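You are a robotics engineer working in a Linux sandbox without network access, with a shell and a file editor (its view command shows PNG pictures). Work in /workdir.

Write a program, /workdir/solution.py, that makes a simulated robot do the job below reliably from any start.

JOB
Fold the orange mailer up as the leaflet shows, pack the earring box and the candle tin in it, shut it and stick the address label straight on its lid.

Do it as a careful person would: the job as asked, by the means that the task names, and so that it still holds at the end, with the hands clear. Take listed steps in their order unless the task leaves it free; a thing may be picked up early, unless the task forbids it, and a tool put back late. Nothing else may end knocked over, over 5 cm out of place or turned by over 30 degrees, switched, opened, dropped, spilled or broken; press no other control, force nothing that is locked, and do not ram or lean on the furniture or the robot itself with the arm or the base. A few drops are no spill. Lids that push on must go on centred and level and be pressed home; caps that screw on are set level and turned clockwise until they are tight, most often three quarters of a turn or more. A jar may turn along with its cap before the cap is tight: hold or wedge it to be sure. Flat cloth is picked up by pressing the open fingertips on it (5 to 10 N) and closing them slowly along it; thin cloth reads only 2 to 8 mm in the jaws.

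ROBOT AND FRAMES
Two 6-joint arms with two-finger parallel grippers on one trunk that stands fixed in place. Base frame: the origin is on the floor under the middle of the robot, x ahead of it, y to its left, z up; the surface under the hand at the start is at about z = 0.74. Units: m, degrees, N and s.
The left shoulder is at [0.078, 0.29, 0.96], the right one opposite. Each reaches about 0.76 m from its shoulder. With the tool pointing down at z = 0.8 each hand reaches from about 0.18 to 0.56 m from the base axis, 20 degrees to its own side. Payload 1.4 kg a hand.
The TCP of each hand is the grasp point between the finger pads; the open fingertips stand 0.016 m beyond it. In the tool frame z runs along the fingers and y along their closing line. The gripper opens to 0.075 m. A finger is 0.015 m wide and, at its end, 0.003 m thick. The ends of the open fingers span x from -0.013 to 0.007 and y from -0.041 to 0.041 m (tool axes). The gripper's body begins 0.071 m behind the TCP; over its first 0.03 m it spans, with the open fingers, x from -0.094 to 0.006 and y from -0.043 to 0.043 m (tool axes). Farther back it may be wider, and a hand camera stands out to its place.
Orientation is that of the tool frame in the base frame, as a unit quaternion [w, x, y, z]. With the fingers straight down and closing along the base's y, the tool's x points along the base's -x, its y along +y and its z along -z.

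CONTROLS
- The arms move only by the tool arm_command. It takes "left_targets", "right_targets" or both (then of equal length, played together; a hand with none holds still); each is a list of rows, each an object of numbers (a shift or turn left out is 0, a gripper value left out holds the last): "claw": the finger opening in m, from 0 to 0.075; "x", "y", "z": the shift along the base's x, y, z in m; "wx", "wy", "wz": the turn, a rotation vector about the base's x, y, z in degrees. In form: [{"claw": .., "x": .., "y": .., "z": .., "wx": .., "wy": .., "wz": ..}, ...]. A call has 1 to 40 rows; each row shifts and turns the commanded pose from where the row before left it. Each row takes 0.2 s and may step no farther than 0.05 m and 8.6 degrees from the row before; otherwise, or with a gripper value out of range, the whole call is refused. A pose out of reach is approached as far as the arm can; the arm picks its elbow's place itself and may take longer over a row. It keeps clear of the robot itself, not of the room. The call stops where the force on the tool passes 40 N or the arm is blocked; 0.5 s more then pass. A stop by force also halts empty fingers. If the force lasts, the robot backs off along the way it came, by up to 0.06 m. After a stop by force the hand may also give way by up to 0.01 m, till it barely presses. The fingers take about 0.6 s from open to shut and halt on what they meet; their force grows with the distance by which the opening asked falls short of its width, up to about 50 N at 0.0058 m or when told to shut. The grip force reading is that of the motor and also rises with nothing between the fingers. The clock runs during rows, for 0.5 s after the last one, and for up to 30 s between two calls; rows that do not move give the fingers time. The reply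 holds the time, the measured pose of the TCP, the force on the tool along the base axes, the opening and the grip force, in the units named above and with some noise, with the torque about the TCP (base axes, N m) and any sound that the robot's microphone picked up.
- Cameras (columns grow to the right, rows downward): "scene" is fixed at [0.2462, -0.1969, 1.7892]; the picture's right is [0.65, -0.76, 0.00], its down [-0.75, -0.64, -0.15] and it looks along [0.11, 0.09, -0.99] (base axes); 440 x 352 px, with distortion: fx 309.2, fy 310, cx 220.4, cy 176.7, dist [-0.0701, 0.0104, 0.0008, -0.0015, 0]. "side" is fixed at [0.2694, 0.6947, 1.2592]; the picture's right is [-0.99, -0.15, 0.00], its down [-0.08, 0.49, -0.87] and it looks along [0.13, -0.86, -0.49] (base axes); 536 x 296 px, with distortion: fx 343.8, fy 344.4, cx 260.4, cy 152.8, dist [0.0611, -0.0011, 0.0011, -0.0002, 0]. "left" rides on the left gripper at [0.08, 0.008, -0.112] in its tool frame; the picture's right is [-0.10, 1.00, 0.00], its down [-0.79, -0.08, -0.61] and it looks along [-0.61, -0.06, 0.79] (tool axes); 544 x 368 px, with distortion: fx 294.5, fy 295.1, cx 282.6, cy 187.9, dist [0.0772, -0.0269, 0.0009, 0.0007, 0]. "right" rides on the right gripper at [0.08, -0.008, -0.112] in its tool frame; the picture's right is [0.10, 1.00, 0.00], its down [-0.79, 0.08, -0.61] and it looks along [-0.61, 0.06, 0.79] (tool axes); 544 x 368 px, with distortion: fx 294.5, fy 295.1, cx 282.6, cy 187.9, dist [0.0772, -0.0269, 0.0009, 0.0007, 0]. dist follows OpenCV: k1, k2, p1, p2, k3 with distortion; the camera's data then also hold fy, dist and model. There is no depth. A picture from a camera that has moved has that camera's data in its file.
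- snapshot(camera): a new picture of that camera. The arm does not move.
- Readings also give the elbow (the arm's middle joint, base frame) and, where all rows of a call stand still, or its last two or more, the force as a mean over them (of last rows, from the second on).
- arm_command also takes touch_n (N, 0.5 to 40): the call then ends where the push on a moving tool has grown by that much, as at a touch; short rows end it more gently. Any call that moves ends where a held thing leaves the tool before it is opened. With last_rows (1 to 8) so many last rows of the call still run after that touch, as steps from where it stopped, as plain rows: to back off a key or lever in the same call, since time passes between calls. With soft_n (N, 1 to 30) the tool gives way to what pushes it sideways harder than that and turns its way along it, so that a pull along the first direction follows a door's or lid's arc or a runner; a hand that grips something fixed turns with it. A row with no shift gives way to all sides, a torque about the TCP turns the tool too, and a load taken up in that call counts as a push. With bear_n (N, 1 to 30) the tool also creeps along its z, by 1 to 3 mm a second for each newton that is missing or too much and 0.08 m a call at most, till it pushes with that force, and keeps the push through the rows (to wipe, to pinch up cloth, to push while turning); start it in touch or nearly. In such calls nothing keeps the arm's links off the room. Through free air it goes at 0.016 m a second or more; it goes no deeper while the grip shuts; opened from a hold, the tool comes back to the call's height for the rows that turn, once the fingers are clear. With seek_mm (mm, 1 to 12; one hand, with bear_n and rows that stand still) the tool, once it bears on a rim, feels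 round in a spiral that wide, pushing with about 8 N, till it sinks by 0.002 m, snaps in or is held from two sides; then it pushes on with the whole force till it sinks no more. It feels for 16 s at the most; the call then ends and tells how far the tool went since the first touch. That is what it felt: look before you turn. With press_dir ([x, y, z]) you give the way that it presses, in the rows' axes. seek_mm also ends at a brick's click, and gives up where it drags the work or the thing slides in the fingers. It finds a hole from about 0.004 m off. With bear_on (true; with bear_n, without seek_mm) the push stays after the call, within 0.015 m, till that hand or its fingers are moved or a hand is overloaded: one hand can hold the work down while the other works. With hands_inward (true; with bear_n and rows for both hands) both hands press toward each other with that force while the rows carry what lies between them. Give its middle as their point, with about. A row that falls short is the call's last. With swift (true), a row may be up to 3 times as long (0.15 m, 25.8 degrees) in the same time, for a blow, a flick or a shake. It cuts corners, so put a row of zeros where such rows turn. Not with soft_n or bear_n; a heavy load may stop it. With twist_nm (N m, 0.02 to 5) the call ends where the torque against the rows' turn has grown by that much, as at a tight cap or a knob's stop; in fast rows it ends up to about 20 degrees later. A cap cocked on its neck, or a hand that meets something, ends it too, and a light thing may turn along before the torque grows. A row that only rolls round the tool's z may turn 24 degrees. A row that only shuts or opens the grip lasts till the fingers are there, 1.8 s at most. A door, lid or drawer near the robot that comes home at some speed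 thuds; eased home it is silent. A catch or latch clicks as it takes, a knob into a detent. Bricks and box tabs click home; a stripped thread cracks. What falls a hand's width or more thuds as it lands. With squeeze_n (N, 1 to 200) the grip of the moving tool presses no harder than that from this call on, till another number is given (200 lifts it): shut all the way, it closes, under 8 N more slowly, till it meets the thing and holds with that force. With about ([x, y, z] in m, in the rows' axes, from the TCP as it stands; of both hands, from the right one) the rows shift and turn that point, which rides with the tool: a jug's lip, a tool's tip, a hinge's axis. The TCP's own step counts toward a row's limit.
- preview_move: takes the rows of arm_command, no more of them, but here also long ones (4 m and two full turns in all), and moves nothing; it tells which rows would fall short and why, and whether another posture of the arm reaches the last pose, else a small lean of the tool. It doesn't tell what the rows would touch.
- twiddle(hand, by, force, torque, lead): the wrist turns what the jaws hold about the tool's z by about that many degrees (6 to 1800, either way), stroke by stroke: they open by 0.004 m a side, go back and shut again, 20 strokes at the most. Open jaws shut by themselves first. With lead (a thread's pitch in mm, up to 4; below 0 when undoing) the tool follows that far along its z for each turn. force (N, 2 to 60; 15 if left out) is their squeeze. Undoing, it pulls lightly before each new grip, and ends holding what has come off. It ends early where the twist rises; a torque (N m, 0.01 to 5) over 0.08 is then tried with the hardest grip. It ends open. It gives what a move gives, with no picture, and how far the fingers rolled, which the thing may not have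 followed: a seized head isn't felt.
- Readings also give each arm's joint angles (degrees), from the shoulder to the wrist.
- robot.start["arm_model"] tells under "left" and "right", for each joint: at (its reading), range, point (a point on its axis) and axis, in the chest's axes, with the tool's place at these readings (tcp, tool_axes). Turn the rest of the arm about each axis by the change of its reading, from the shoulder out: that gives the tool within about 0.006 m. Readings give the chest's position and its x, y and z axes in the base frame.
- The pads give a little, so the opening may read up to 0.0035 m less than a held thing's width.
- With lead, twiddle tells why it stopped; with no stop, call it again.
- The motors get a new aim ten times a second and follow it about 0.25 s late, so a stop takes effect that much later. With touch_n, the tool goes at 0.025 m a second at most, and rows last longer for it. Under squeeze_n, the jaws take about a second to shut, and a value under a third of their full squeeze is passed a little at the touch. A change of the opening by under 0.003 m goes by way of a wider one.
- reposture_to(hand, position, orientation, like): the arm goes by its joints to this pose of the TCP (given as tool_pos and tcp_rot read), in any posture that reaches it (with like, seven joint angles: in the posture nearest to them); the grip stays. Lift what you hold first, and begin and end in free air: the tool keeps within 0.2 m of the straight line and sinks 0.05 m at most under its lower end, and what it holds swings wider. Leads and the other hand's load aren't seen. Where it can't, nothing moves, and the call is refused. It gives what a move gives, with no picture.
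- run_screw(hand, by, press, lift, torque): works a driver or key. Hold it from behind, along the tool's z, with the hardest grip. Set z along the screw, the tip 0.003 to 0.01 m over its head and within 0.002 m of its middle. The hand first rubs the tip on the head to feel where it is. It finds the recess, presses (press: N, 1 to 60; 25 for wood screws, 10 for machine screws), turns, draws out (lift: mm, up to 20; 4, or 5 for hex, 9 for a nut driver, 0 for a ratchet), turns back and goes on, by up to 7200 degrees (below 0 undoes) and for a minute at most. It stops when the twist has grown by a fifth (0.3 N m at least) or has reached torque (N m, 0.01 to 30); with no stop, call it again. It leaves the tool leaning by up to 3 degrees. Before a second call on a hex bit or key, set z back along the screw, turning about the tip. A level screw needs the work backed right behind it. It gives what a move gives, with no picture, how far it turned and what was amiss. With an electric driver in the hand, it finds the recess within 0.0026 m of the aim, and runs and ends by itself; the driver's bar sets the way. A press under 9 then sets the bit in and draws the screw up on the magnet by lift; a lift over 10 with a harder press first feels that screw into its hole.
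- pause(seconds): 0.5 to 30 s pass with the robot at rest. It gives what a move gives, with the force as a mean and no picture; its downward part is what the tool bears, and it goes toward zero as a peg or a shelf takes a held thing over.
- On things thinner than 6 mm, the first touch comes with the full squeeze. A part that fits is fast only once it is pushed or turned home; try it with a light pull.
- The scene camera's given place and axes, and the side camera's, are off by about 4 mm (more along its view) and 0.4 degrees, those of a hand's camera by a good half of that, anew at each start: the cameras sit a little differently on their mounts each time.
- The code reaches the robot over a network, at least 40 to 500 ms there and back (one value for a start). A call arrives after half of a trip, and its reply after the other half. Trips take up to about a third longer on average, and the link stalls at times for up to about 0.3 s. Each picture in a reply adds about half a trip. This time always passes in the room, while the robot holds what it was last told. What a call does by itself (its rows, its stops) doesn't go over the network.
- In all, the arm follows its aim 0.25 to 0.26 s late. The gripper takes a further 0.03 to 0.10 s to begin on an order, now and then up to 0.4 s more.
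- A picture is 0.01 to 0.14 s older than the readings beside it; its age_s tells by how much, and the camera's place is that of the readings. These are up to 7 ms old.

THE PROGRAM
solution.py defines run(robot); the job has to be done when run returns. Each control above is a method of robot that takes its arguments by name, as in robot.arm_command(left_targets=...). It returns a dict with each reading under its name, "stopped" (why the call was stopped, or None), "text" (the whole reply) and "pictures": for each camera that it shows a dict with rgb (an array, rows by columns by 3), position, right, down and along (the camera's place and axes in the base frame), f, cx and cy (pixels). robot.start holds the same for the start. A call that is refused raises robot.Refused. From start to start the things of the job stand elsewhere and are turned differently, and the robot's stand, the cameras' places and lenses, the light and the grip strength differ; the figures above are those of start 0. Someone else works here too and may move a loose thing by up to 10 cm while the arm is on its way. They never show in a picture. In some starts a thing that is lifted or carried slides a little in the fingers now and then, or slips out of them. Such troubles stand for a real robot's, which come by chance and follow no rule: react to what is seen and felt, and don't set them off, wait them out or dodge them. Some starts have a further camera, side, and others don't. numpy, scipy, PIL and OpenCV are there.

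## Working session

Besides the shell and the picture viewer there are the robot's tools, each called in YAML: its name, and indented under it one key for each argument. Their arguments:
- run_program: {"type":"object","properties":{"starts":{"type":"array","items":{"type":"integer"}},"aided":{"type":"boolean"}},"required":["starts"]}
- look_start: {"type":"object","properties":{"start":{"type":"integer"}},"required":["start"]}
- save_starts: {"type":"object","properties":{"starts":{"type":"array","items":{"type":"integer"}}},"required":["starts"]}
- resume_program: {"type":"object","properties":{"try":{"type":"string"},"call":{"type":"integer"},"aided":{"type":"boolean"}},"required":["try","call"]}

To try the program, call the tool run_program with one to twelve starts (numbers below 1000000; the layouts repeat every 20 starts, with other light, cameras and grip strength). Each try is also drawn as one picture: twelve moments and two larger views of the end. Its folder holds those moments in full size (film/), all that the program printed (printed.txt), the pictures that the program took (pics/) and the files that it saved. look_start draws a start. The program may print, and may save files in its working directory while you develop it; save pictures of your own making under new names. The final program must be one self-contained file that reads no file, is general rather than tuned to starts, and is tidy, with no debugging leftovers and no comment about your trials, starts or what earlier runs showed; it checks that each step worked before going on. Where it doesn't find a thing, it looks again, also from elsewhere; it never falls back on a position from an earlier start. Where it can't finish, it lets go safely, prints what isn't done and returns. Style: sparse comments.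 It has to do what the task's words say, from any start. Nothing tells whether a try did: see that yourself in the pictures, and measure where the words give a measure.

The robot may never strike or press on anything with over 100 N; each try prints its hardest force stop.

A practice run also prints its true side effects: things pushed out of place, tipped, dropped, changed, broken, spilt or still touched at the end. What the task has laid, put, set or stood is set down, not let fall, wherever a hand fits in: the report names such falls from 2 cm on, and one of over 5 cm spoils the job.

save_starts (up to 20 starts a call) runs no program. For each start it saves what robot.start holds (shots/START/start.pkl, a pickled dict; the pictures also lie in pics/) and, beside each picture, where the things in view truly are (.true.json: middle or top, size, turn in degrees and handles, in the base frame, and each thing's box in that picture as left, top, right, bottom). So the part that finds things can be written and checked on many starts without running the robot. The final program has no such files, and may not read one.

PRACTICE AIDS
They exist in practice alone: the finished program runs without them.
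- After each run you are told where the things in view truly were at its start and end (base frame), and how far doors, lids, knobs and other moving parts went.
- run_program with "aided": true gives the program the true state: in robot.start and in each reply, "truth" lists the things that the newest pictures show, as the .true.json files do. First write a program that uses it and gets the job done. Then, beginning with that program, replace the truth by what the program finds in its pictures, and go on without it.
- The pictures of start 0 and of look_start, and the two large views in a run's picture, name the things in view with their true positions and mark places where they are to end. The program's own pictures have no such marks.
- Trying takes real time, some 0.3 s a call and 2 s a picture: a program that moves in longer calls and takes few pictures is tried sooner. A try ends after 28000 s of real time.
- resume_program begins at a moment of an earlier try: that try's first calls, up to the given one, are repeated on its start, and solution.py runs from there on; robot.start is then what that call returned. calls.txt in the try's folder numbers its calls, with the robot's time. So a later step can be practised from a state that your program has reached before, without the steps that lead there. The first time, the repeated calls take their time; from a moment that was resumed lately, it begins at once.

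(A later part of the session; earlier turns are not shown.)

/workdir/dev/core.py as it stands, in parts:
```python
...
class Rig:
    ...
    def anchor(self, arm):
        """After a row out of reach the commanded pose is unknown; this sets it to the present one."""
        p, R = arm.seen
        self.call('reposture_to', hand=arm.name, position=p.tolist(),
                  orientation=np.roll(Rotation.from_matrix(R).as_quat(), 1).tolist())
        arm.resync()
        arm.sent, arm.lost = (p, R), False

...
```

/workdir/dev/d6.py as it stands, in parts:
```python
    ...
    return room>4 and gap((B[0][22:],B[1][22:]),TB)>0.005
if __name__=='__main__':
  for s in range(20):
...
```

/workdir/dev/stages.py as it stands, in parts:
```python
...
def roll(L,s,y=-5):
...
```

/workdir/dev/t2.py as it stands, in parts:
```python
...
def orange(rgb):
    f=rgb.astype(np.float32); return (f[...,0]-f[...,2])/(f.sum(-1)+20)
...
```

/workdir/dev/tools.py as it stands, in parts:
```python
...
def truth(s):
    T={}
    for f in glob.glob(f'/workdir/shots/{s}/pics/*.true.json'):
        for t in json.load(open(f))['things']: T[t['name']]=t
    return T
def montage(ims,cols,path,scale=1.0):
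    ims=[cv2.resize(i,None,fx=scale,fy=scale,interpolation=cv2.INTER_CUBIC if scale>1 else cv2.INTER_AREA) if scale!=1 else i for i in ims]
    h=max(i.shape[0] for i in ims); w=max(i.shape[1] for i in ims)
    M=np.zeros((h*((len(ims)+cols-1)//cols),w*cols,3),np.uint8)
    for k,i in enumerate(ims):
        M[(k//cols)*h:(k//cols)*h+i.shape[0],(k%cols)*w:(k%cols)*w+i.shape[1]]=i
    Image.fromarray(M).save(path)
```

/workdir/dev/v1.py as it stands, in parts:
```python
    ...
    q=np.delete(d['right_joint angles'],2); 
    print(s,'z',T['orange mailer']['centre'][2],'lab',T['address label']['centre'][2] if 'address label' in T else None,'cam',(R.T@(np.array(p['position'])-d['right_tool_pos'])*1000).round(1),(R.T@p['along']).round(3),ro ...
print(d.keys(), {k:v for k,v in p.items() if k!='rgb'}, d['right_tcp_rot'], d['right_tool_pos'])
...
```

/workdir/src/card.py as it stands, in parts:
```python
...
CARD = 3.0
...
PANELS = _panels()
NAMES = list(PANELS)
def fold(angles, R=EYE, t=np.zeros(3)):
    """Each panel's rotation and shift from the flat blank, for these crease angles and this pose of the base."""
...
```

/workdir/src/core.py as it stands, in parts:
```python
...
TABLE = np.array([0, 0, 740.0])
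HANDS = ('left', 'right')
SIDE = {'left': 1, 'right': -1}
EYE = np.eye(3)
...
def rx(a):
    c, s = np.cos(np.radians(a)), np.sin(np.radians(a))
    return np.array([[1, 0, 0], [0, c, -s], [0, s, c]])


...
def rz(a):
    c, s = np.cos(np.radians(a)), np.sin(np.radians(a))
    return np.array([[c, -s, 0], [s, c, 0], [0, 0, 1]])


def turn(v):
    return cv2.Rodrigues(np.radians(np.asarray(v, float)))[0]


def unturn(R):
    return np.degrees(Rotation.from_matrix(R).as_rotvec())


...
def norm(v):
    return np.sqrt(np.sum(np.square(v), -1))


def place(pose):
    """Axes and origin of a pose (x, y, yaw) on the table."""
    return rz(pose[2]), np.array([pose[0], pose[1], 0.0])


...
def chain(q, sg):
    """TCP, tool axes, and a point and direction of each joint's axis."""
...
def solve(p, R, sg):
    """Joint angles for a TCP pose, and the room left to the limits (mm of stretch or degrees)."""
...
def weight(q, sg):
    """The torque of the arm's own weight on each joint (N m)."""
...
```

View /workdir/v/a.png

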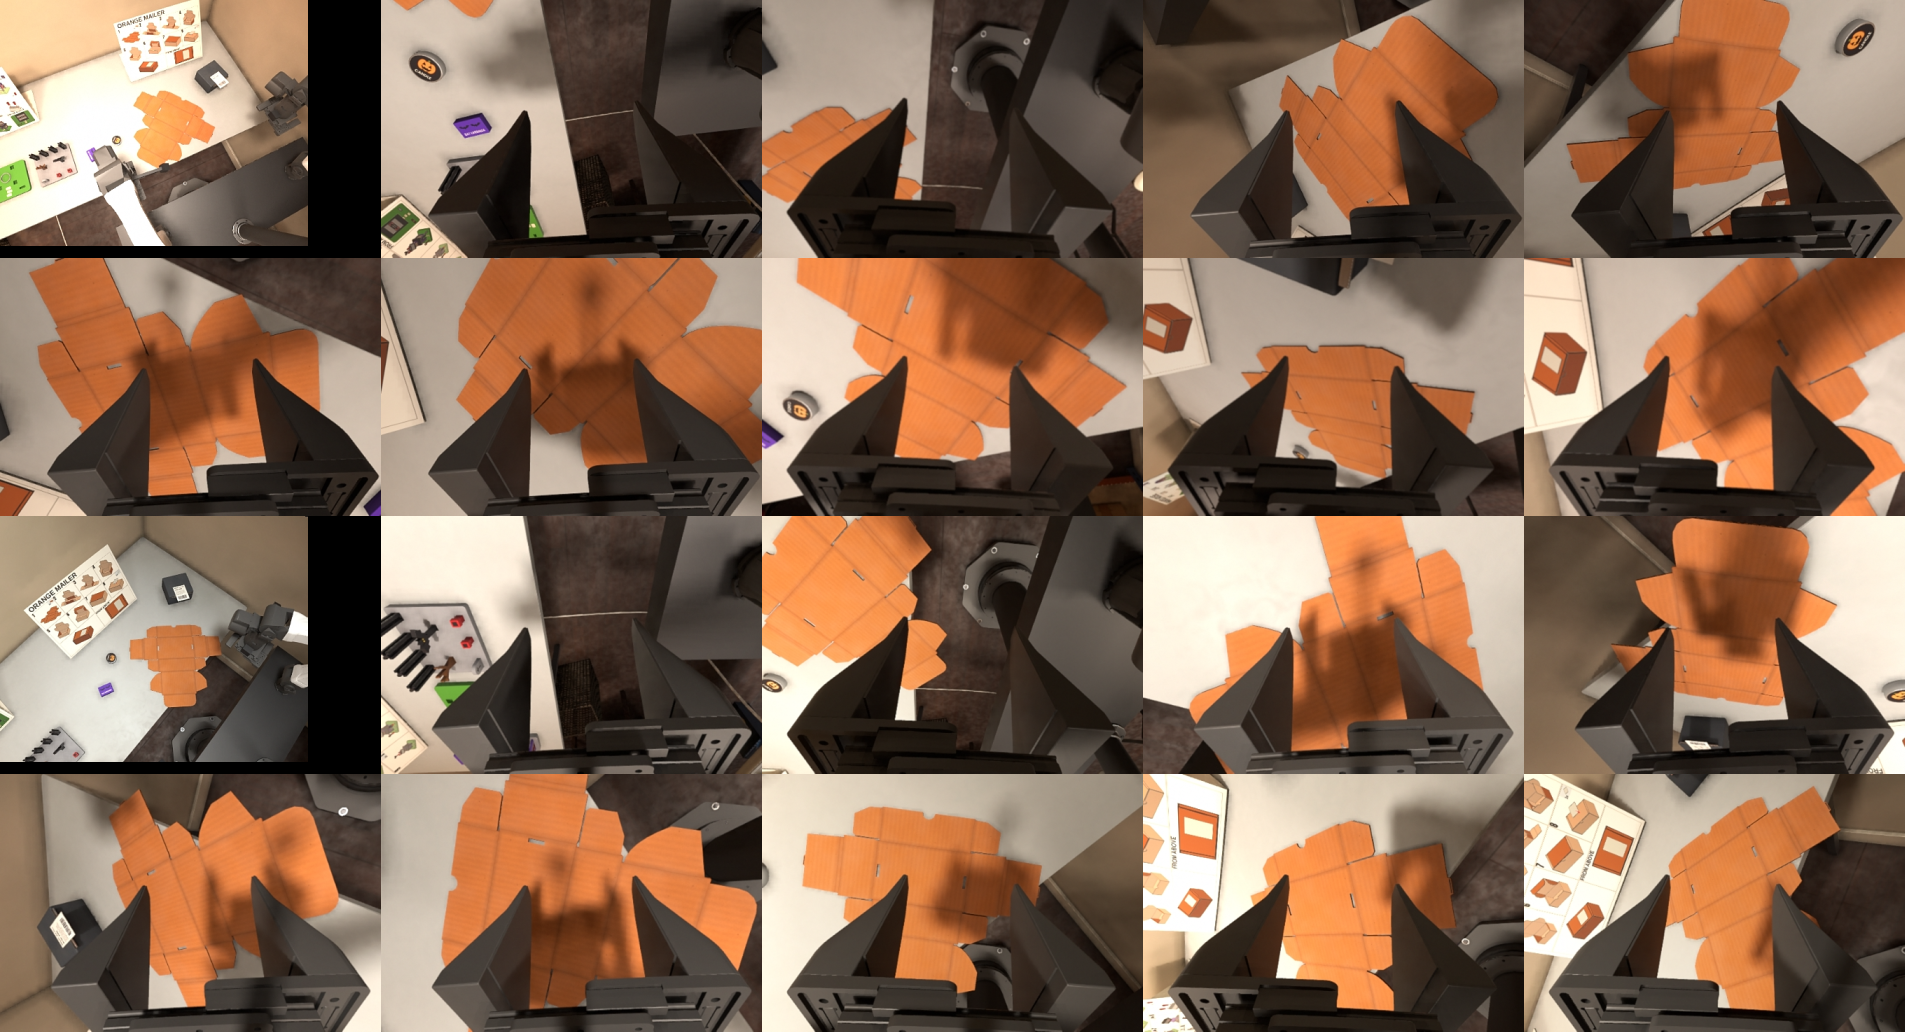

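```bash
cd /workdir/src; cat >> core.py <<'E'


BLADE = np.array([(-1, 2, 13, 4), (-5, 3, 3, 7), (-3, 5, -12, 9), (-19, 5, -12, 9), (-5, 8, -33, 12), (-25, 8, -33, 12),
                  (-42, 8, -33, 12), (-6, 12, -55, 14), (-32, 12, -55, 14), (-58, 12, -55, 14), (-82, 12, -58, 13)], float)
PALM = np.array([(x, y, -76, 17) for x in (-80, -56, -32, -8) for y in (-28, 0, 28)]
                + [(-44, 0, z, 33) for z in (-105, -130, -155, -180)]
                + [(x, 0, -122, 10) for x in (0, 20, 40, 60)] + [(90, 0, -123, 25)], float)
TRUNK = [(EYE, np.array([0, 0, 130]), np.array([145, 450, 25])), (EYE, np.array([0, 0, 460]), np.array([70, 70, 350]))]


def spheres(q, sg, claw):
    """Centres and radii of spheres that cover an arm from its elbow on, the fingers first."""
    p, R, J, axes = chain(q, sg)
    blade = BLADE + [0, claw / 2, 0, 0]
    hand = np.vstack([blade, blade * [1, -1, 1, 1], PALM])
    links = np.vstack([J[4] + np.outer([-15, 30, 70], sg * axes[4]), J[3] + np.outer([-15, 15], axes[3]),
                       J[2] + np.outer(np.arange(6) / 6, J[3] - J[2])])
    return np.vstack([p + hand[:, :3] @ R.T, links]), np.concatenate([hand[:, 3], np.full(len(links), 38)])
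E
cat > vision.py <<'E'
from card import *

# ---------------------------------------------------------------- pictures


class View:
    """A picture, the camera's place and axes (right, down, along), and how far these may be off."""

    def __init__(self, picture, p, R, bodies, slack):
        self.p, self.R, self.slack = p, R, np.repeat(slack, 3)
        self.f = np.array([picture['f'], picture.get('fy', picture['f'])])
        self.c = np.array([picture['cx'], picture['cy']])
        self.dist = np.asarray(picture.get('dist', np.zeros(5)), float)
        self.rgb = picture['rgb'].astype(np.float32)
        soft = cv2.GaussianBlur(self.rgb, (0, 0), 0.6)
        self.orange = (soft[..., 0] - soft[..., 2]) / (soft.sum(2) + 20)
        self.light = np.log(soft[..., 0] + 12)
        self.open = np.ones(self.orange.shape, np.uint8)
        for centres, radii in bodies:
            depth = (centres - p) @ R[:, 2]
            for uv, r, z in zip(self.project(centres), radii, depth):
                if z > r + 5:
                    cv2.circle(self.open, tuple(uv.round().astype(int).tolist()), int(self.f[0] * (r + 3) / z + 2), 0, -1)
        self.vote = np.clip((self.orange - 0.27) / 0.06, -1, 1)
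        self.vote[(self.open == 0) & (self.vote < 0)] = 0

    def project(self, points):
        d = (points - self.p) @ self.R
        xy = d[..., :2] / np.maximum(d[..., 2:], 15)
        x, y = np.clip(xy[..., 0], -1.2, 1.2), np.clip(xy[..., 1], -1.2, 1.2)
        k1, k2, p1, p2, k3 = self.dist
        r2 = np.minimum(x * x + y * y, 1.5)
        skew = np.stack([2 * p1 * x * y + p2 * (r2 + 2 * x * x), p1 * (r2 + 2 * y * y) + 2 * p2 * x * y], -1)
        return (xy * (1 + r2 * (k1 + r2 * (k2 + r2 * k3)))[..., None] + skew) * self.f + self.c

    def at(self, image, uv, outside=np.nan):
        flat = uv.reshape(-1, 2).astype(np.float32)
        return map_coordinates(image, flat.T[::-1], np.float32, order=1, cval=outside).reshape(uv.shape[:-1])

    def cover(self, frames):
        """The pixels that the panels cover."""
        mask = np.zeros(self.orange.shape, np.uint8)
        for name, (R, t) in frames.items():
            corners = SLABS[name] @ R.T + t
            if ((corners - self.p) @ self.R[:, 2]).max() > 15:
                hull = cv2.convexHull((self.project(corners) * 8).astype(np.int32))
                cv2.fillConvexPoly(mask, hull, 1, shift=3)
        return mask

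    def shift(self, step):
        self.p, self.R = self.p + step[:3], turn(step[3:]) @ self.R


# ---------------------------------------------------------------- fitting the mailer to pictures

def _rim():
    """Points along the panels' edges: panel, place, outward direction, and whether the card is cut there."""
    rows = []
    for k, (_, _, _, outline) in enumerate(PANELS.values()):
        for a, b in zip(outline, np.roll(outline, -1, 0)):
            count = int((norm(b - a) - 1) / 4)
            for t in (np.arange(count) + 0.5) / max(count, 1):
                p, out = a + t * (b - a), np.cross(b - a, [0, 0, 1]) / norm(b - a)
                rows.append((k, p, out, owner(p + 1.2 * out) < 0))
    return [np.array(column) for column in zip(*rows)]


def _owners():
    chart = np.full((1200, 1200), -1, np.int32)
    for k, (_, _, _, outline) in enumerate(PANELS.values()):
        cv2.fillPoly(chart, [(outline[:, :2] * 2 + 600).round().astype(np.int32)], k)
    return chart


def owner(points):
    """The number of the panel at these places of the flat blank, or -1."""
    ij = np.clip(points * 2 + 600.5, 0, 1199).astype(int)
    return OWNERS[ij[..., 1], ij[..., 0]]


OWNERS = _owners()
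SLABS = {n: np.vstack([p[3] + [0, 0, CARD / 2], p[3] - [0, 0, CARD / 2]]) for n, p in PANELS.items()}
RIM_PANEL, RIM, RIM_OUT, RIM_CUT = _rim()


def tipped(angle):
    """The base's frame when it is tipped up about the back crease."""
    R, crease = rx(-angle), PANELS['back'][1]
    return R, crease - R @ crease


def shape(state):
    """The panels' frames in the world. The mailer rests on its base, or with on_back on its back wall."""
    R, t = place((state['x'], state['y'], state['yaw']))
    if state.get('on_back'):
        Rb, tb = tipped(state['back'])
        R, t = R @ Rb, t + R @ tb
    return fold(state, R, t)


def rim_of(frames):
    R = np.array([f[0] for f in frames.values()])[RIM_PANEL]
    t = np.array([f[1] for f in frames.values()])[RIM_PANEL]
    return np.einsum('nij,nj->ni', R, RIM) + t, np.einsum('nij,nj->ni', R, RIM_OUT), R[:, :, 2]


def hidden(view, frames, points, panels):
    """Which of these points of these panels lie behind another panel."""
    behind = np.zeros(len(points), bool)
    for k, (R, t) in enumerate(frames.values()):
        eye, local = (view.p - t) @ R, (points - t) @ R
        share = (CARD / 2 - eye[2]) / (local[:, 2] - eye[2] + 1e-9)
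        near = (share > 0) & ((1 - share) * norm(local - eye) > 2) & (panels != k)
        behind |= near & (owner(eye + share[:, None] * (local - eye)) == k)
    return behind


def edges(view, frames, reach):
    """Seeks the mailer's outline and its dark cut edges within reach (mm) of where the model has them.

    Returns the rim points found, their places, the picture's normals there and the distance along these in pixels,
    which of them are outline, and which rim points were sought.
    """
    mid, out, face = rim_of(frames)
    ray = mid - view.p
    depth = ray @ view.R[:, 2]
    scale = view.f[0] / np.maximum(depth, 15)
    face = face * -np.sign((out * ray).sum(1) * (face * ray).sum(1))[:, None]
    corner = mid + face * CARD / 2
    uv = view.project(corner)
    along = view.project(corner + np.cross(out, face)) - uv
    length = norm(along) + 1e-9
    along /= length[:, None]
    normal = along[:, ::-1] * [1, -1]
    normal *= np.sign(((view.project(corner + out + face) - uv) * normal).sum(1))[:, None]
    band = ((uv - view.project(mid)) * normal).sum(1)
    cover = view.cover(frames)
    usable = (depth > 60) & (length > 0.3 * scale) & (view.at(view.open, uv, 0) > 0.9)
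    outline = usable & (view.at(cover, uv + 2.2 * normal) + view.at(cover, uv + 5 * normal) < 0.3)
    line = usable & ~outline & RIM_CUT & ((out * ray).sum(1) < 0) & (band > 0.6)
    line[line] = ~hidden(view, frames, mid[line], RIM_PANEL[line])
    sought = np.flatnonzero(outline | line)
    if not len(sought):
        return sought, mid[sought], normal[sought], depth[sought], outline[sought], sought
    outline, normal, along, band = outline[sought], normal[sought], along[sought], band[sought]
    points = np.where(outline[:, None], corner[sought], mid[sought])
    far = np.clip(reach * scale[sought], 2.5, 45)
    s = np.arange(-np.ceil(far.max()) - 1, np.ceil(far.max()) + 1.1, 0.5)
    track = view.project(points)[:, None] + normal[:, None] * s[:, None]
    score = np.zeros(track.shape[:2], np.float32)
    o, n = track[outline], normal[outline, None]
    inner, outer = view.at(view.orange, o - 1.2 * n), view.at(view.orange, o + 1.2 * n)
    score[outline] = (inner - outer) / 0.09 * (inner > 0.24) * (outer < 0.3) * (view.at(view.open, o + 2 * n, 0) > 0.9)
    o, wide = track[~outline], (normal * (band[:, None] + 1.8))[~outline, None]
    step = (along * np.maximum(band, 0.8)[:, None])[~outline, None]
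    dark = sum(view.at(view.light, o + k * step) for k in (-2, -1, 0, 1, 2)) / 5
    sides = np.minimum(view.at(view.light, o - wide), view.at(view.light, o + wide))
    score[~outline] = (sides - dark) / 0.12 * (view.at(view.open, o, 0) > 0.9)
    score = np.nan_to_num(score)
    pull = np.minimum(score, 1.5 + 0.3 * score) * (1 - 0.4 * (s / far[:, None]) ** 2) * (np.abs(s) <= far[:, None])
    best = np.clip(pull.argmax(1), 2, len(s) - 3)
    rows = np.arange(len(best))
    peak = np.maximum(score[rows[:, None], best[:, None] + np.arange(-2, 3)] - 0.5 * score[rows, best, None], 0)
    miss = s[best] + 0.5 * peak @ np.arange(-2, 3) / (peak.sum(1) + 1e-9)
    # against the table the blue channel places the outline without the bias of a colour ratio
    around = np.arange(-2, 2.1, 0.5)
    blue = np.diff(view.at(view.rgb[..., 2], view.project(points)[:, None] + normal[:, None] * (miss[:, None] + around)[..., None]))
    blue = np.maximum(np.nan_to_num(blue), 0)
    miss += np.where(outline & (blue.sum(1) > 30), blue ** 2 @ (around[1:] - 0.25) / ((blue ** 2).sum(1) + 1e-9), 0)
    found = pull[rows, best] > 0.9
    return sought[found], points[found], normal[found], miss[found], outline[found], sought


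def fit(views, state, slack, reaches=(10, 6, 4, 2.5, 2), prior=None):
    """Adjusts the state's entries named in slack, and the cameras, to the edges. Returns the state and the evidence."""
    state, prior, names = dict(state), prior or state, list(slack)
    count = len(names)
    stiff = 1 / np.concatenate([[slack[n] for n in names]] + [np.r_[v.slack, 0.4] for v in views]) ** 2
    total = np.r_[[state[n] - prior[n] for n in names], np.zeros(7 * len(views))]
    for reach in reaches:
        frames = shape(state)
        mid = rim_of(frames)[0]
        motion = np.array([(rim_of(shape({**state, n: state[n] + 0.01}))[0] - mid) * 100 for n in names]).reshape(count, len(mid), 3)
        blocks, misses, pixels, seen, asked = [], [], [], [], []
        for k, view in enumerate(views):
            which, points, normal, miss, outline, sought = edges(view, frames, reach)
            d = (points - view.p) @ view.R
            g = np.c_[normal, -(normal * d[:, :2]).sum(1) / d[:, 2]] * view.f[0] / d[:, 2:] @ view.R.T
            J = np.zeros((len(which), len(total)))
            J[:, :count] = np.einsum('kni,ni->nk', motion[:, which], g)
            J[:, count + 7 * k:count + 7 * k + 7] = np.c_[-g, -np.radians(np.cross(points - view.p, g)), outline]
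            blocks.append(J)
            misses.append(miss - outline * total[count + 7 * k + 6])
            pixels.append(view.f[0] / d[:, 2])
            seen.append(which)
            asked.append(sought)
        J, miss, pixels = np.vstack(blocks), np.concatenate(misses), np.concatenate(pixels)
        noise = np.hypot(0.4, 0.5 * pixels)
        step = np.zeros(len(total))
        for share in (0.6, 0.4, 0.25, 0.25):
            rest = miss - J @ step
            trust = 1 / (1 + (rest / np.maximum(1.2 * noise, share * reach * pixels)) ** 2) ** 2 / (2.5 * noise) ** 2
            information = J.T * trust @ J
            step = np.linalg.solve(information + np.diag(stiff), J.T * trust @ miss - stiff * total)
        total += step
        for n, change in zip(names, step):
            state[n] += change
        for k, view in enumerate(views):
            view.shift(step[count + 7 * k:count + 7 * k + 6])
    good = np.concatenate(seen)[np.abs(miss - J @ step) < 2.5 * noise]
    spread = np.sqrt(np.diag(np.linalg.inv(information + np.diag(stiff))))
    tally = lambda which: dict(zip(NAMES, np.bincount(RIM_PANEL[which], minlength=len(NAMES))))
    return state, dict(found=tally(good), sought=tally(np.concatenate(asked)), spread=dict(zip(names, spread)),
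                       information=information, total=total)


def match(views, state):
    """How well the mailer in this state covers the orange of the pictures, in square mm."""
    frames = shape(state)
    middle = frames['base'][1] + [0, 0, 40]
    return sum((norm(middle - v.p) / v.f[0]) ** 2 * v.vote[v.cover(frames) > 0].sum() for v in views)


def from_above(view, z=CARD, cell=3.0):
    """The world places of a grid over the table, and their pixels."""
    x, y = np.meshgrid(np.arange(60, 1000, cell), np.arange(-750, 750, cell), indexing='ij')
    grid = np.stack([x, y, np.full_like(x, z)], -1)
    return grid, view.project(grid)


def find_flat(view):
    """Pose of the flat blank, and the share of it that shows orange."""
    cell, half = 4.0, 68
    grid, uv = from_above(view, cell=cell)
    vote = np.pad(view.at(view.vote, uv, 0), half)
    ij = np.stack(np.meshgrid(*[np.arange(-half, half + 1) * cell] * 2, [0], indexing='ij'), -1)[:, :, 0]
    best = -np.inf, None
    for yaw in range(-180, 180, 4):
        blank = (owner(ij @ rz(yaw)) >= 0).astype(np.float32)
        halo = cv2.dilate(blank, np.ones((7, 7))) - blank
        score = cv2.matchTemplate(vote, blank - 0.5 * halo, cv2.TM_CCORR) / (blank.sum() + 0.5 * halo.sum())
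        i, j = np.unravel_index(score.argmax(), score.shape)
        best = max(best, (score[i, j], (*grid[i, j, :2], yaw)))
    return best[1], best[0]
E
cd /workdir/dev; cat > c1.py <<'E'
import sys,pickle,time; sys.path.insert(0,'/workdir/src')
from vision import *
import tools
np.set_printoptions(suppress=True,precision=2,linewidth=220)
def mount(sg):
    along=np.array([-0.6092,-sg*0.06,0.7907]); along/=norm(along); r=np.cross(along,[0,0,1]); r/=norm(r)
    return np.array([79.5,sg*7.8,-111.7]),np.c_[r,np.cross(along,r),along]
def campose(p):
    R=np.c_[p['right'],p['down'],p['along']]; u,_,v=np.linalg.svd(R); return np.array(p['position'])*1000-TABLE,u@v
def flat(p): return dict({n:0.0 for n in NAMES[1:]},x=p[0],y=p[1],yaw=p[2])
def draw(v,state,reach=2):
    im=cv2.resize(v.rgb.astype(np.uint8),None,fx=2,fy=2,interpolation=cv2.INTER_CUBIC); fr=shape(state)
    im[cv2.resize(v.open,None,fx=2,fy=2)==0]//=2
    w,P,n,m,o,s=edges(v,fr,reach)
    for u in v.project(rim_of(fr)[0][np.setdiff1d(s,w)]): cv2.circle(im,tuple((u*2+.5).round().astype(int).tolist()),1,(255,0,255),-1)
    for u,a in zip(v.project(P),o): cv2.circle(im,tuple((u*2+.5).round().astype(int).tolist()),1,(0,200,0) if a else (0,255,255),-1)
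    return im
if __name__=='__main__':
  out={}; ims=[]
  for s in (17,1,9,16,7):
    V=pickle.load(open(f'/workdir/runs/053_start{s}/views.pkl','rb')); T=tools.truth(s)['orange mailer']
    bodies=lambda v:[spheres(v['q'][h],SIDE[h],v['op'][h]*1000) for h in HANDS]
    t0=time.time(); sc=View(V[0]['pic'],*campose(V[0]['pic']),bodies(V[0]),(0.01,0.001)); pose,q=find_flat(sc); t1=time.time()
    st,ev=fit([sc],flat(pose),dict(x=20,y=20,yaw=10))
    print(s,pose,round(q,2),[round(st[k],1) for k in('x','y','yaw')],T['centre'],T['yaw'],sum(ev['found'].values()),sum(ev['sought'].values()),'t %.2f %.2f'%(t1-t0,time.time()-t1))
    st=flat((T['centre'][0]*1000,T['centre'][1]*1000,st['yaw'])); rec=[]
    for v in V[1:]:
        h=v['cam']; sg=SIDE[h]; p,R=campose(v['pic']); m,Rm=mount(sg); Rt=R@Rm.T; q=solve(p-Rt@m,Rt,sg)[0]
        w=View(v['pic'],p,R,bodies(v),(25,5)); t0=time.time()
        _,ev=fit([w],st,{},(30,22,15,10,6,4,2.5,2,2))
        f,a=sum(ev['found'].values()),sum(ev['sought'].values())
        print('  ',h[0],q.round(),(q-v['q'][h]).round(1),f,a,ev['total'],'%.2f'%(time.time()-t0))
        rec.append(dict(h=h,q=q,p=w.p,R=w.R,H=ev['information'],found=f,sought=a,drag=v['drag'][h]))
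        if s==9 and len(ims)<4 and len(rec)>3: ims.append(draw(w,st))
    out[s]=st,rec
  pickle.dump(out,open('cal.pkl','wb')); tools.montage(ims,2,'/workdir/v/a.png',0.8)
E
python c1.py | cut -c1-170 | awk 'NR<=42 || /^[0-9]/'
```

```text
17 (np.float64(372.0), np.float64(-18.0), -96) 0.87 [np.float64(371.2), np.float64(-16.4), np.float64(-97.1)] [0.376, -0.01, 0.741] -97.0 299 313 t 0.18 0.02
   l [ -9. -13. 112.  81.  90.  81.] [-0.1 -0.1  0.   0.1 -0.   0.1] 0 0 [0. 0. 0. 0. 0. 0. 0.] 0.02
   r [ 15. -12. 112.  80.  90. -75.] [ 0.  -0.   0.  -0.1  0.   0. ] 246 252 [ 5.24  2.34 -7.53  1.6   1.11  1.27 -0.05] 0.04
   l [  51.   41.   68.   58.  114. -110.] [ 0.  -0.   0.1 -0.   0.1  0.1] 152 157 [-10.38   0.58  -3.05  -0.78  -1.94   0.88   0.01] 0.03
   l [  51.   16.  123.   12.  108. -102.] [ 0.1 -0.   0.   0.1  0.2  0.1] 131 131 [-7.84  2.22 -3.07 -1.19 -1.37  0.8  -0.14] 0.04
   l [ 9. 47. 75. 76. 48. -4.] [-0.1 -0.  -0.   0.1  0.1 -0. ] 197 207 [-4.53 -5.34 -7.44  0.02 -2.03  0.14 -0.04] 0.04
   l [ 45. -11. 137.  39.  93.   6.] [ 0.  -0.1  0.1  0.1  0.1  0.1] 213 214 [-5.09 -7.09 -5.54 -1.03 -1.65  0.98 -0.05] 0.04
   l [47. 52. 58. 75. 89. 27.] [-0.  -0.1  0.1 -0.  -0.   0. ] 144 158 [ -2.6   -3.58 -10.01  -1.16  -1.82   0.77   0.05] 0.04
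   l [ 60.  19.  98.  68. 109.  29.] [ 0.  -0.1  0.1  0.   0.1  0.1] 259 261 [ -5.1   -6.52 -10.6   -1.43  -1.78   0.94  -0.03] 0.05
   l [34. 22. 97. 48. 68. 56.] [ 0.  -0.2  0.2 -0.2  0.   0.2] 205 210 [-4.37 -4.41 -5.89 -0.68 -1.83  0.59  0.11] 0.04
   l [ 45.  -8. 153.  -5.  86. 107.] [-0.  -0.3  0.1  0.1 -0.1  0. ] 194 195 [-1.54 -1.63 -0.94 -1.11 -1.67  0.87 -0.1 ] 0.04
   l [ 33.  56.  51.  80.  62. 109.] [-0.  -0.1  0.1  0.  -0.   0. ] 116 129 [-7.16 -4.25 -6.64  0.24 -2.33  0.57 -0.05] 0.04
   r [  55.    3.  138.   -0.  117. -110.] [ 0.1  0.1  0.1 -0.2 -0.   0. ] 144 163 [ 9.12  2.63 -9.97 -2.07  1.4   2.08 -0.18] 0.04
   r [  53.   58.   44.   79.  116. -109.] [ 0.1 -0.1  0.2 -0.2  0.   0. ] 146 156 [  4.96   0.92 -15.72  -1.35   2.52   1.2   -0.04] 0.04
   r [  24.   25.   94.   51.   77. -103.] [-0.   0.1 -0.2  0.1 -0.   0. ] 215 223 [ 3.19  3.67 -8.48  0.72  1.44  1.61 -0.14] 0.05
   r [ 55.  27. 101.  36. 128. -75.] [ 0.  -0.  -0.   0.   0.   0.1] 150 153 [ 10.26  -0.51 -10.18  -1.88   1.87   1.4   -0.06] 0.04
   r [ 34.  24.  99.  57.  98. -22.] [ 0.1 -0.  -0.  -0.   0.1  0.1] 105 116 [ 9.42 -2.45 -3.55  0.01  1.91  1.32  0.06] 0.04
   r [ 28. -20. 140.  48.  80.  11.] [ 0.2 -0.1  0.  -0.   0.1  0.2] 225 242 [ 6.15 -5.14 -4.67  0.21  0.71  1.58 -0.04] 0.04
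   r [ 15.  15. 108.  63.  50.  49.] [-0.  -0.1  0.2 -0.2 -0.   0.1] 130 143 [-1.45 -4.15 -4.86  1.06 -0.78  0.69 -0.05] 0.03
   r [ 32.  -6. 148.   2.  68.  73.] [-0.  -0.   0.1 -0.1 -0.1 -0. ] 282 295 [ 3.78 -8.24 -7.62 -0.88  0.4   1.46 -0.06] 0.06
   r [54. 40. 68. 73. 92. 87.] [ 0.   0.2 -0.2  0.1 -0.   0. ] 198 216 [  6.11 -11.02  -6.5   -1.16   1.46   1.     0.  ] 0.04
1 (np.float64(524.0), np.float64(18.0), 36) 0.54 [np.float64(527.8), np.float64(20.7), np.float64(37.6)] [0.514, 0.015, 0.741] 38.0 275 288 t 0.15 0.02
   l [ -9. -14. 113.  81.  90.  81.] [-0.1  0.1 -0.1  0.1 -0.  -0. ] 23 27 [-0.63  1.12 -4.49  0.44  2.65 -1.21  0.  ] 0.02
   r [ 14. -13. 112.  80.  90. -76.] [ 0.  -0.   0.1 -0.1  0.   0.1] 133 154 [10.35  5.08  4.84 -2.82  2.26  3.13 -0.06] 0.03
   l [  44.   59.   55.   60.  125. -104.] [-0.1 -0.   0.   0.  -0.1 -0.1] 148 155 [ 8.2  -1.03 -2.61  3.19  1.37 -0.68 -0.12] 0.04
   l [  2.  44.  78.  79.  52. -23.] [-0.1  0.2 -0.4  0.2  0.  -0. ] 192 203 [ 5.28 -3.24  3.34  1.73  2.03 -1.83 -0.03] 0.05
   l [ 36.  57.  47.  77. 102.  -0.] [-0.   0.1 -0.2  0.1  0.1  0. ] 182 185 [ 4.56  0.26  2.11  3.37  0.97 -0.93 -0.18] 0.04
   l [ 38.  12. 111.  45. 105.   4.] [-0.1  0.  -0.   0.1  0.  -0.1] 214 219 [ 5.33  4.24  1.16  3.44  1.17 -0.58 -0.16] 0.05
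   l [  7.  -3. 135.  32.  57.  28.] [-0.2  0.2 -0.2  0.2 -0.1 -0.2] 282 297 [ 4.02 -2.74 -0.23  2.46  2.57 -0.64 -0.08] 0.05
   l [26. 30. 91. 57. 76. 54.] [-0.   0.1 -0.1 -0.   0.   0. ] 203 206 [ 4.84 -1.05 -2.05  3.34  1.58 -0.88  0.02] 0.04
   l [ 29.  -6. 151.  -8.  72. 101.] [-0.2  0.1 -0.1  0.2 -0.2 -0.1] 168 169 [  9.74  -1.96 -11.74   3.07   1.85   0.45  -0.12] 0.04
   l [ 16.  30. 105.  23.  67. 104.] [-0.1  0.  -0.1  0.1 -0.1 -0.1] 138 148 [ 6.63 -5.35 -9.39  2.53  2.58 -0.57  0.01] 0.04
   l [ 47.  62.  36.  78.  99. 108.] [-0.1  0.3 -0.6  0.4 -0.1 -0. ] 215 220 [  2.72   4.2  -10.42   3.72   0.92  -0.88  -0.17] 0.05
   r [  38.   51.   56.   59.   90. -109.] [-0.  -0.   0.  -0.  -0.1 -0. ] 182 200 [ 6.13  5.67 -4.13 -4.52  1.36  2.52 -0.05] 0.04
   r [ 52.  10. 126.   6. 126. -98.] [-0.  -0.   0.1 -0.1 -0.1 -0.1] 174 174 [10.27  8.19 -2.49 -6.11  0.94  1.37 -0.17] 0.04
   r [ 15.  27. 101.  27.  76. -88.] [-0.   0.1 -0.1  0.   0.   0. ] 186 197 [ 5.31  4.95 -1.03 -3.56  1.92  2.04 -0.05] 0.04
   r [ 60.  39.  87.  43. 132. -68.] [-0.   0.  -0.1  0.  -0.1  0.1] 196 197 [10.37  7.86  2.63 -6.1   0.76  2.17 -0.03] 0.04
   r [ 46.  63.  37.  75. 118. -34.] [-0.   0.1 -0.1  0.1 -0.   0. ] 150 152 [ 9.41  3.51  5.23 -5.28  1.57  2.92 -0.13] 0.04
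   r [ 37.  35.  86.  49.  87. -18.] [ 0.   0.  -0.   0.1  0.  -0. ] 204 217 [ 9.58 -2.17  3.85 -4.46  1.05  3.   -0.19] 0.05
   r [ 70.  27.  98.  66. 126.  28.] [-0.  -0.1  0.1 -0.1 -0.1 -0.1] 189 193 [14.92 -6.24  5.26 -5.31 -0.09  2.89 -0.07] 0.04
   r [30. 61. 46. 80. 59. 36.] [-0.1  0.1 -0.1  0.  -0.  -0.1] 156 170 [ 6.47 -3.07 -2.88 -2.8   0.79  3.07 -0.01] 0.04
   r [53. 30. 81. 55. 87. 89.] [-0.  -0.1  0.2 -0.1  0.   0. ] 216 220 [  4.77  -7.38 -11.38  -4.99  -0.07   2.52   0.03] 0.04
9 (np.float64(496.0), np.float64(-186.0), 44) 0.8 [np.float64(497.8), np.float64(-188.4), np.float64(42.9)] [0.498, -0.19, 0.741] 43.0 234 312 t 0.15 0.02
16 (np.float64(364.0), np.float64(62.0), 116) 0.7 [np.float64(361.8), np.float64(64.6), np.float64(116.7)] [0.362, 0.062, 0.741] 117.0 234 306 t 0.15 0.02
7 (np.float64(348.0), np.float64(-34.0), -100) 0.66 [np.float64(346.7), np.float64(-34.1), np.float64(-99.4)] [0.339, -0.036, 0.741] -99.0 302 312 t 0.14 0.02
```

```bash
cd /workdir/dev; cat > c2.py <<'E'
from c1 import *
D=pickle.load(open('cal.pkl','rb'))
def pred(r,x,mode,b):
    sg=SIDE[r['h']]; w=weight(r['q'],sg); dq=x[:6].copy()
    if 'f' in mode: dq+=x[12:18]*w
    if 'b' in mode: dq+=x[18:24]*np.tanh(w/np.array([1,.3,.3,.05,.05,.02]))
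    if 'd' in mode: dq+=x[24:30]*r['drag']
    p,R,J,A=chain(r['q']+dq,sg); m,Rm=mount(sg); pc=p+R@(m+x[6:9]); Rc=R@turn(x[9:12])@Rm
    if 't' in mode: o=SHOULDER*[1,sg,1]; T=turn([x[30],x[31],0]); pc=o+T@(pc-o)+x[32:35]; Rc=T@Rc
    B=rz(b[2]); o=np.array([*b[3:5],0]); pm=o+B@(r['p']-o)+[b[0],b[1],0]; Rm_=B@r['R']
    e=np.r_[pc-pm,unturn(Rc@Rm_.T)]; tip=e[:3]+np.cross(np.radians(e[3:]),p+R@TIP-pc)
    return e,tip
PR=np.r_[[2.5]*6,2,2,3,.3,.3,.3,1,.1,.1,.6,.6,.6,[.3]*6,[.2]*6,.4,.4,2,2,2]
for mode in sys.argv[1:]:
    allr=[]
    for s,(st,rec) in D.items():
        rec=[r for r in rec if r['found']>90]
        for r in rec:
            C=np.linalg.inv(r['H']+np.eye(7)*[0,0,0,0,0,0,6])[:6,:6]+np.diag([.4]*3+[.08]*3)**2; r['W']=np.linalg.cholesky(np.linalg.inv(C)).T
        def f(x,full=False):
            b=np.r_[x[70:],st['x'],st['y']]; E=[pred(r,x[:35] if r['h']=='left' else x[35:70],mode,b) for r in rec]
            if full: return E
            return np.r_[np.concatenate([r['W']@e[0] for r,e in zip(rec,E)]),x[:35]/PR,x[35:70]/PR,x[70:]/[10,10,1]]
        z=least_squares(f,np.zeros(73),method='lm'); E=f(z.x,True); t=np.array([e[1] for e in E]); a=np.array([e[0][3:] for e in E]); allr.append(z.cost*2)
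        print(mode,s,'chi %.0f/%d'%(2*z.cost,6*len(rec)),'tip',np.sqrt((t**2).mean(0)),'rot',np.sqrt((a**2).mean(0)),'blank',z.x[70:])
        if mode==sys.argv[-1]:
            for x in (z.x[:35],z.x[35:70]): print('     ',x[:6],x[6:12],*[x[i:j] for c,i,j in (('f',12,18),('b',18,24),('d',24,30),('t',30,35)) if c in mode])
E
time python c2.py o b d t fb fd ft f
```

```text
o 17 chi 252/114 tip [1.33 1.54 1.34] rot [0.36 0.35 0.19] blank [ 1.42 -6.35 -1.05]
o 1 chi 218/114 tip [0.98 1.15 1.09] rot [0.26 0.23 0.17] blank [-12.09  -0.42   0.06]
o 9 chi 184/114 tip [1.49 1.   1.24] rot [0.13 0.23 0.2 ] blank [-2.82 -1.19  0.38]
o 16 chi 219/102 tip [1.01 1.16 1.34] rot [0.38 0.29 0.18] blank [ 11.56 -16.82  -2.81]
o 7 chi 347/114 tip [1.11 1.3  1.6 ] rot [0.36 0.39 0.23] blank [ 1.62 -1.15 -0.78]
b 17 chi 208/114 tip [1.25 1.51 1.24] rot [0.34 0.32 0.16] blank [ 2.53 -5.97 -0.95]
b 1 chi 162/114 tip [0.81 1.09 1.02] rot [0.22 0.17 0.15] blank [-11.73  -0.93   0.07]
b 9 chi 159/114 tip [1.45 0.97 1.23] rot [0.13 0.19 0.19] blank [-2.74 -0.96  0.43]
b 16 chi 172/102 tip [0.97 0.95 1.24] rot [0.32 0.2  0.17] blank [ 13.24 -16.97  -2.9 ]
b 7 chi 283/114 tip [0.93 1.23 1.56] rot [0.33 0.32 0.25] blank [ 2.7  -1.22 -0.87]
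d 17 chi 155/114 tip [1.09 1.21 0.94] rot [0.35 0.34 0.17] blank [ 3.19 -5.25 -1.01]
d 1 chi 116/114 tip [0.79 0.95 0.86] rot [0.23 0.21 0.1 ] blank [-10.96  -1.17   0.02]
d 9 chi 109/114 tip [1.15 0.8  1.13] rot [0.16 0.19 0.15] blank [-2.67 -2.37  0.3 ]
d 16 chi 123/102 tip [0.69 0.96 1.05] rot [0.33 0.18 0.1 ] blank [ 12.5  -12.82  -2.4 ]
d 7 chi 240/114 tip [0.99 1.1  1.52] rot [0.33 0.37 0.2 ] blank [ 2.08 -3.51 -1.14]
t 17 chi 156/114 tip [1.1  1.06 0.96] rot [0.19 0.27 0.17] blank [ 0.25 -5.8  -1.04]
t 1 chi 172/114 tip [0.99 0.84 0.94] rot [0.17 0.21 0.17] blank [-11.88  -0.41  -0.02]
t 9 chi 176/114 tip [1.49 1.03 1.15] rot [0.13 0.23 0.19] blank [-2.65 -1.26  0.36]
t 16 chi 144/102 tip [0.73 0.93 1.2 ] rot [0.31 0.19 0.19] blank [ 10.99 -13.96  -2.43]
t 7 chi 106/114 tip [0.42 0.54 0.69] rot [0.14 0.2  0.15] blank [ 0.21 -1.05 -0.71]
fb 17 chi 148/114 tip [1.19 1.15 1.03] rot [0.29 0.31 0.16] blank [ 0.91 -6.62 -1.12]
fb 1 chi 134/114 tip [0.81 0.94 1.1 ] rot [0.21 0.18 0.15] blank [-12.89  -1.6    0.06]
fb 9 chi 153/114 tip [1.43 1.03 1.21] rot [0.16 0.18 0.18] blank [-2.87 -2.28  0.36]
fb 16 chi 134/102 tip [0.83 1.17 1.06] rot [0.32 0.2  0.16] blank [ 11.81 -15.14  -2.68]
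fb 7 chi 227/114 tip [0.96 0.97 1.41] rot [0.29 0.36 0.23] blank [ 0.35 -0.55 -0.76]
fd 17 chi 121/114 tip [1.04 0.99 0.86] rot [0.29 0.32 0.16] blank [ 1.89 -6.02 -1.12]
fd 1 chi 76/114 tip [0.64 0.86 0.82] rot [0.21 0.18 0.08] blank [-10.72  -1.72  -0.06]
fd 9 chi 104/114 tip [1.15 0.82 1.12] rot [0.17 0.19 0.15] blank [-2.7  -2.99  0.29]
fd 16 chi 92/102 tip [0.62 1.02 0.84] rot [0.3  0.17 0.09] blank [ 12.94 -13.38  -2.47]
fd 7 chi 186/114 tip [0.95 0.9  1.33] rot [0.26 0.38 0.19] blank [ 0.35 -1.8  -0.87]
ft 17 chi 116/114 tip [1.02 0.94 0.75] rot [0.2  0.23 0.14] blank [ 0.19 -6.15 -1.09]
ft 1 chi 114/114 tip [0.85 0.66 0.87] rot [0.12 0.15 0.15] blank [-12.46  -1.71  -0.08]
ft 9 chi 151/114 tip [1.47 1.07 1.23] rot [0.17 0.19 0.17] blank [-2.87 -2.7   0.32]
ft 16 chi 106/102 tip [0.71 0.96 0.97] rot [0.3  0.14 0.16] blank [ 11.26 -13.48  -2.39]
ft 7 chi 77/114 tip [0.34 0.51 0.45] rot [0.14 0.16 0.12] blank [-0.46 -0.13 -0.61]
f 17 chi 168/114 tip [1.2  1.27 1.01] rot [0.3  0.31 0.18] blank [ 1.18 -7.1  -1.16]
      [ 1.09 -1.02  0.29 -2.08  0.58  0.57] [-2.69 -1.68  6.05  0.13  0.02  0.07] [ 0.    0.04  0.09  0.45 -0.04  0.45]
      [-2.06 -0.88  0.26  0.99 -1.39 -2.34] [-4.08 -1.33  5.64  0.3  -0.38  0.04] [ 0.    0.08  0.09  0.65 -0.21  0.06]
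f 1 chi 153/114 tip [0.9  0.97 1.12] rot [0.21 0.21 0.15] blank [-12.78  -1.64   0.02]
      [ 0.95 -0.74  0.18  2.66  1.84  0.03] [-0.15 -1.55  3.99 -0.17 -0.03  0.07] [0.   0.04 0.07 0.68 0.27 0.34]
      [ 0.48 -0.43  0.47  3.2   2.   -2.56] [-2.08  1.5   1.4   0.29 -0.07 -0.1 ] [ 0.    0.07 -0.05  0.51  0.39  0.14]
f 9 chi 166/114 tip [1.47 1.09 1.24] rot [0.18 0.2  0.18] blank [-2.87 -2.88  0.3 ]
      [ 0.09 -0.15  0.82 -0.05  0.51  2.71] [ 0.07 -0.29  3.22 -0.1  -0.18 -0.02] [ 0.   -0.03  0.03  0.16  0.02  0.21]
      [ 0.51 -0.4  -0.1   0.49  2.28  0.21] [-1.   -0.15  2.02  0.12 -0.07  0.01] [0.   0.02 0.08 0.36 0.49 0.12]
f 16 chi 154/102 tip [0.87 1.25 1.11] rot [0.33 0.24 0.17] blank [ 11.94 -16.06  -2.74]
      [ 2.7  -1.04 -0.27 -5.64  0.35  1.21] [ 1.16 -0.58  1.29 -0.23 -0.2   0.01] [ 0.    0.07  0.05  0.56 -0.01 -0.05]
      [-3.24 -0.61  0.24  1.21 -0.85 -4.19] [-1.8   0.64  4.62  0.12  0.13 -0.09] [0.   0.04 0.03 0.69 0.26 0.32]
f 7 chi 245/114 tip [0.9  1.04 1.39] rot [0.31 0.37 0.23] blank [-0.1  -0.51 -0.69]
      [ 0.4  -1.6   0.74 -1.37  0.33 -1.43] [ 0.01 -0.33  5.59 -0.19 -0.34  0.04] [ 0.    0.1   0.07  0.62 -0.52 -0.06]
      [-1.88 -1.    0.85  0.18 -2.48  1.26] [-2.15  1.03  1.48  0.35 -0.09 -0.03] [ 0.    0.07  0.03  0.44 -0.03 -0.  ]
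real	1m33.125s
user	1m32.692s
sys	0m0.043s
```

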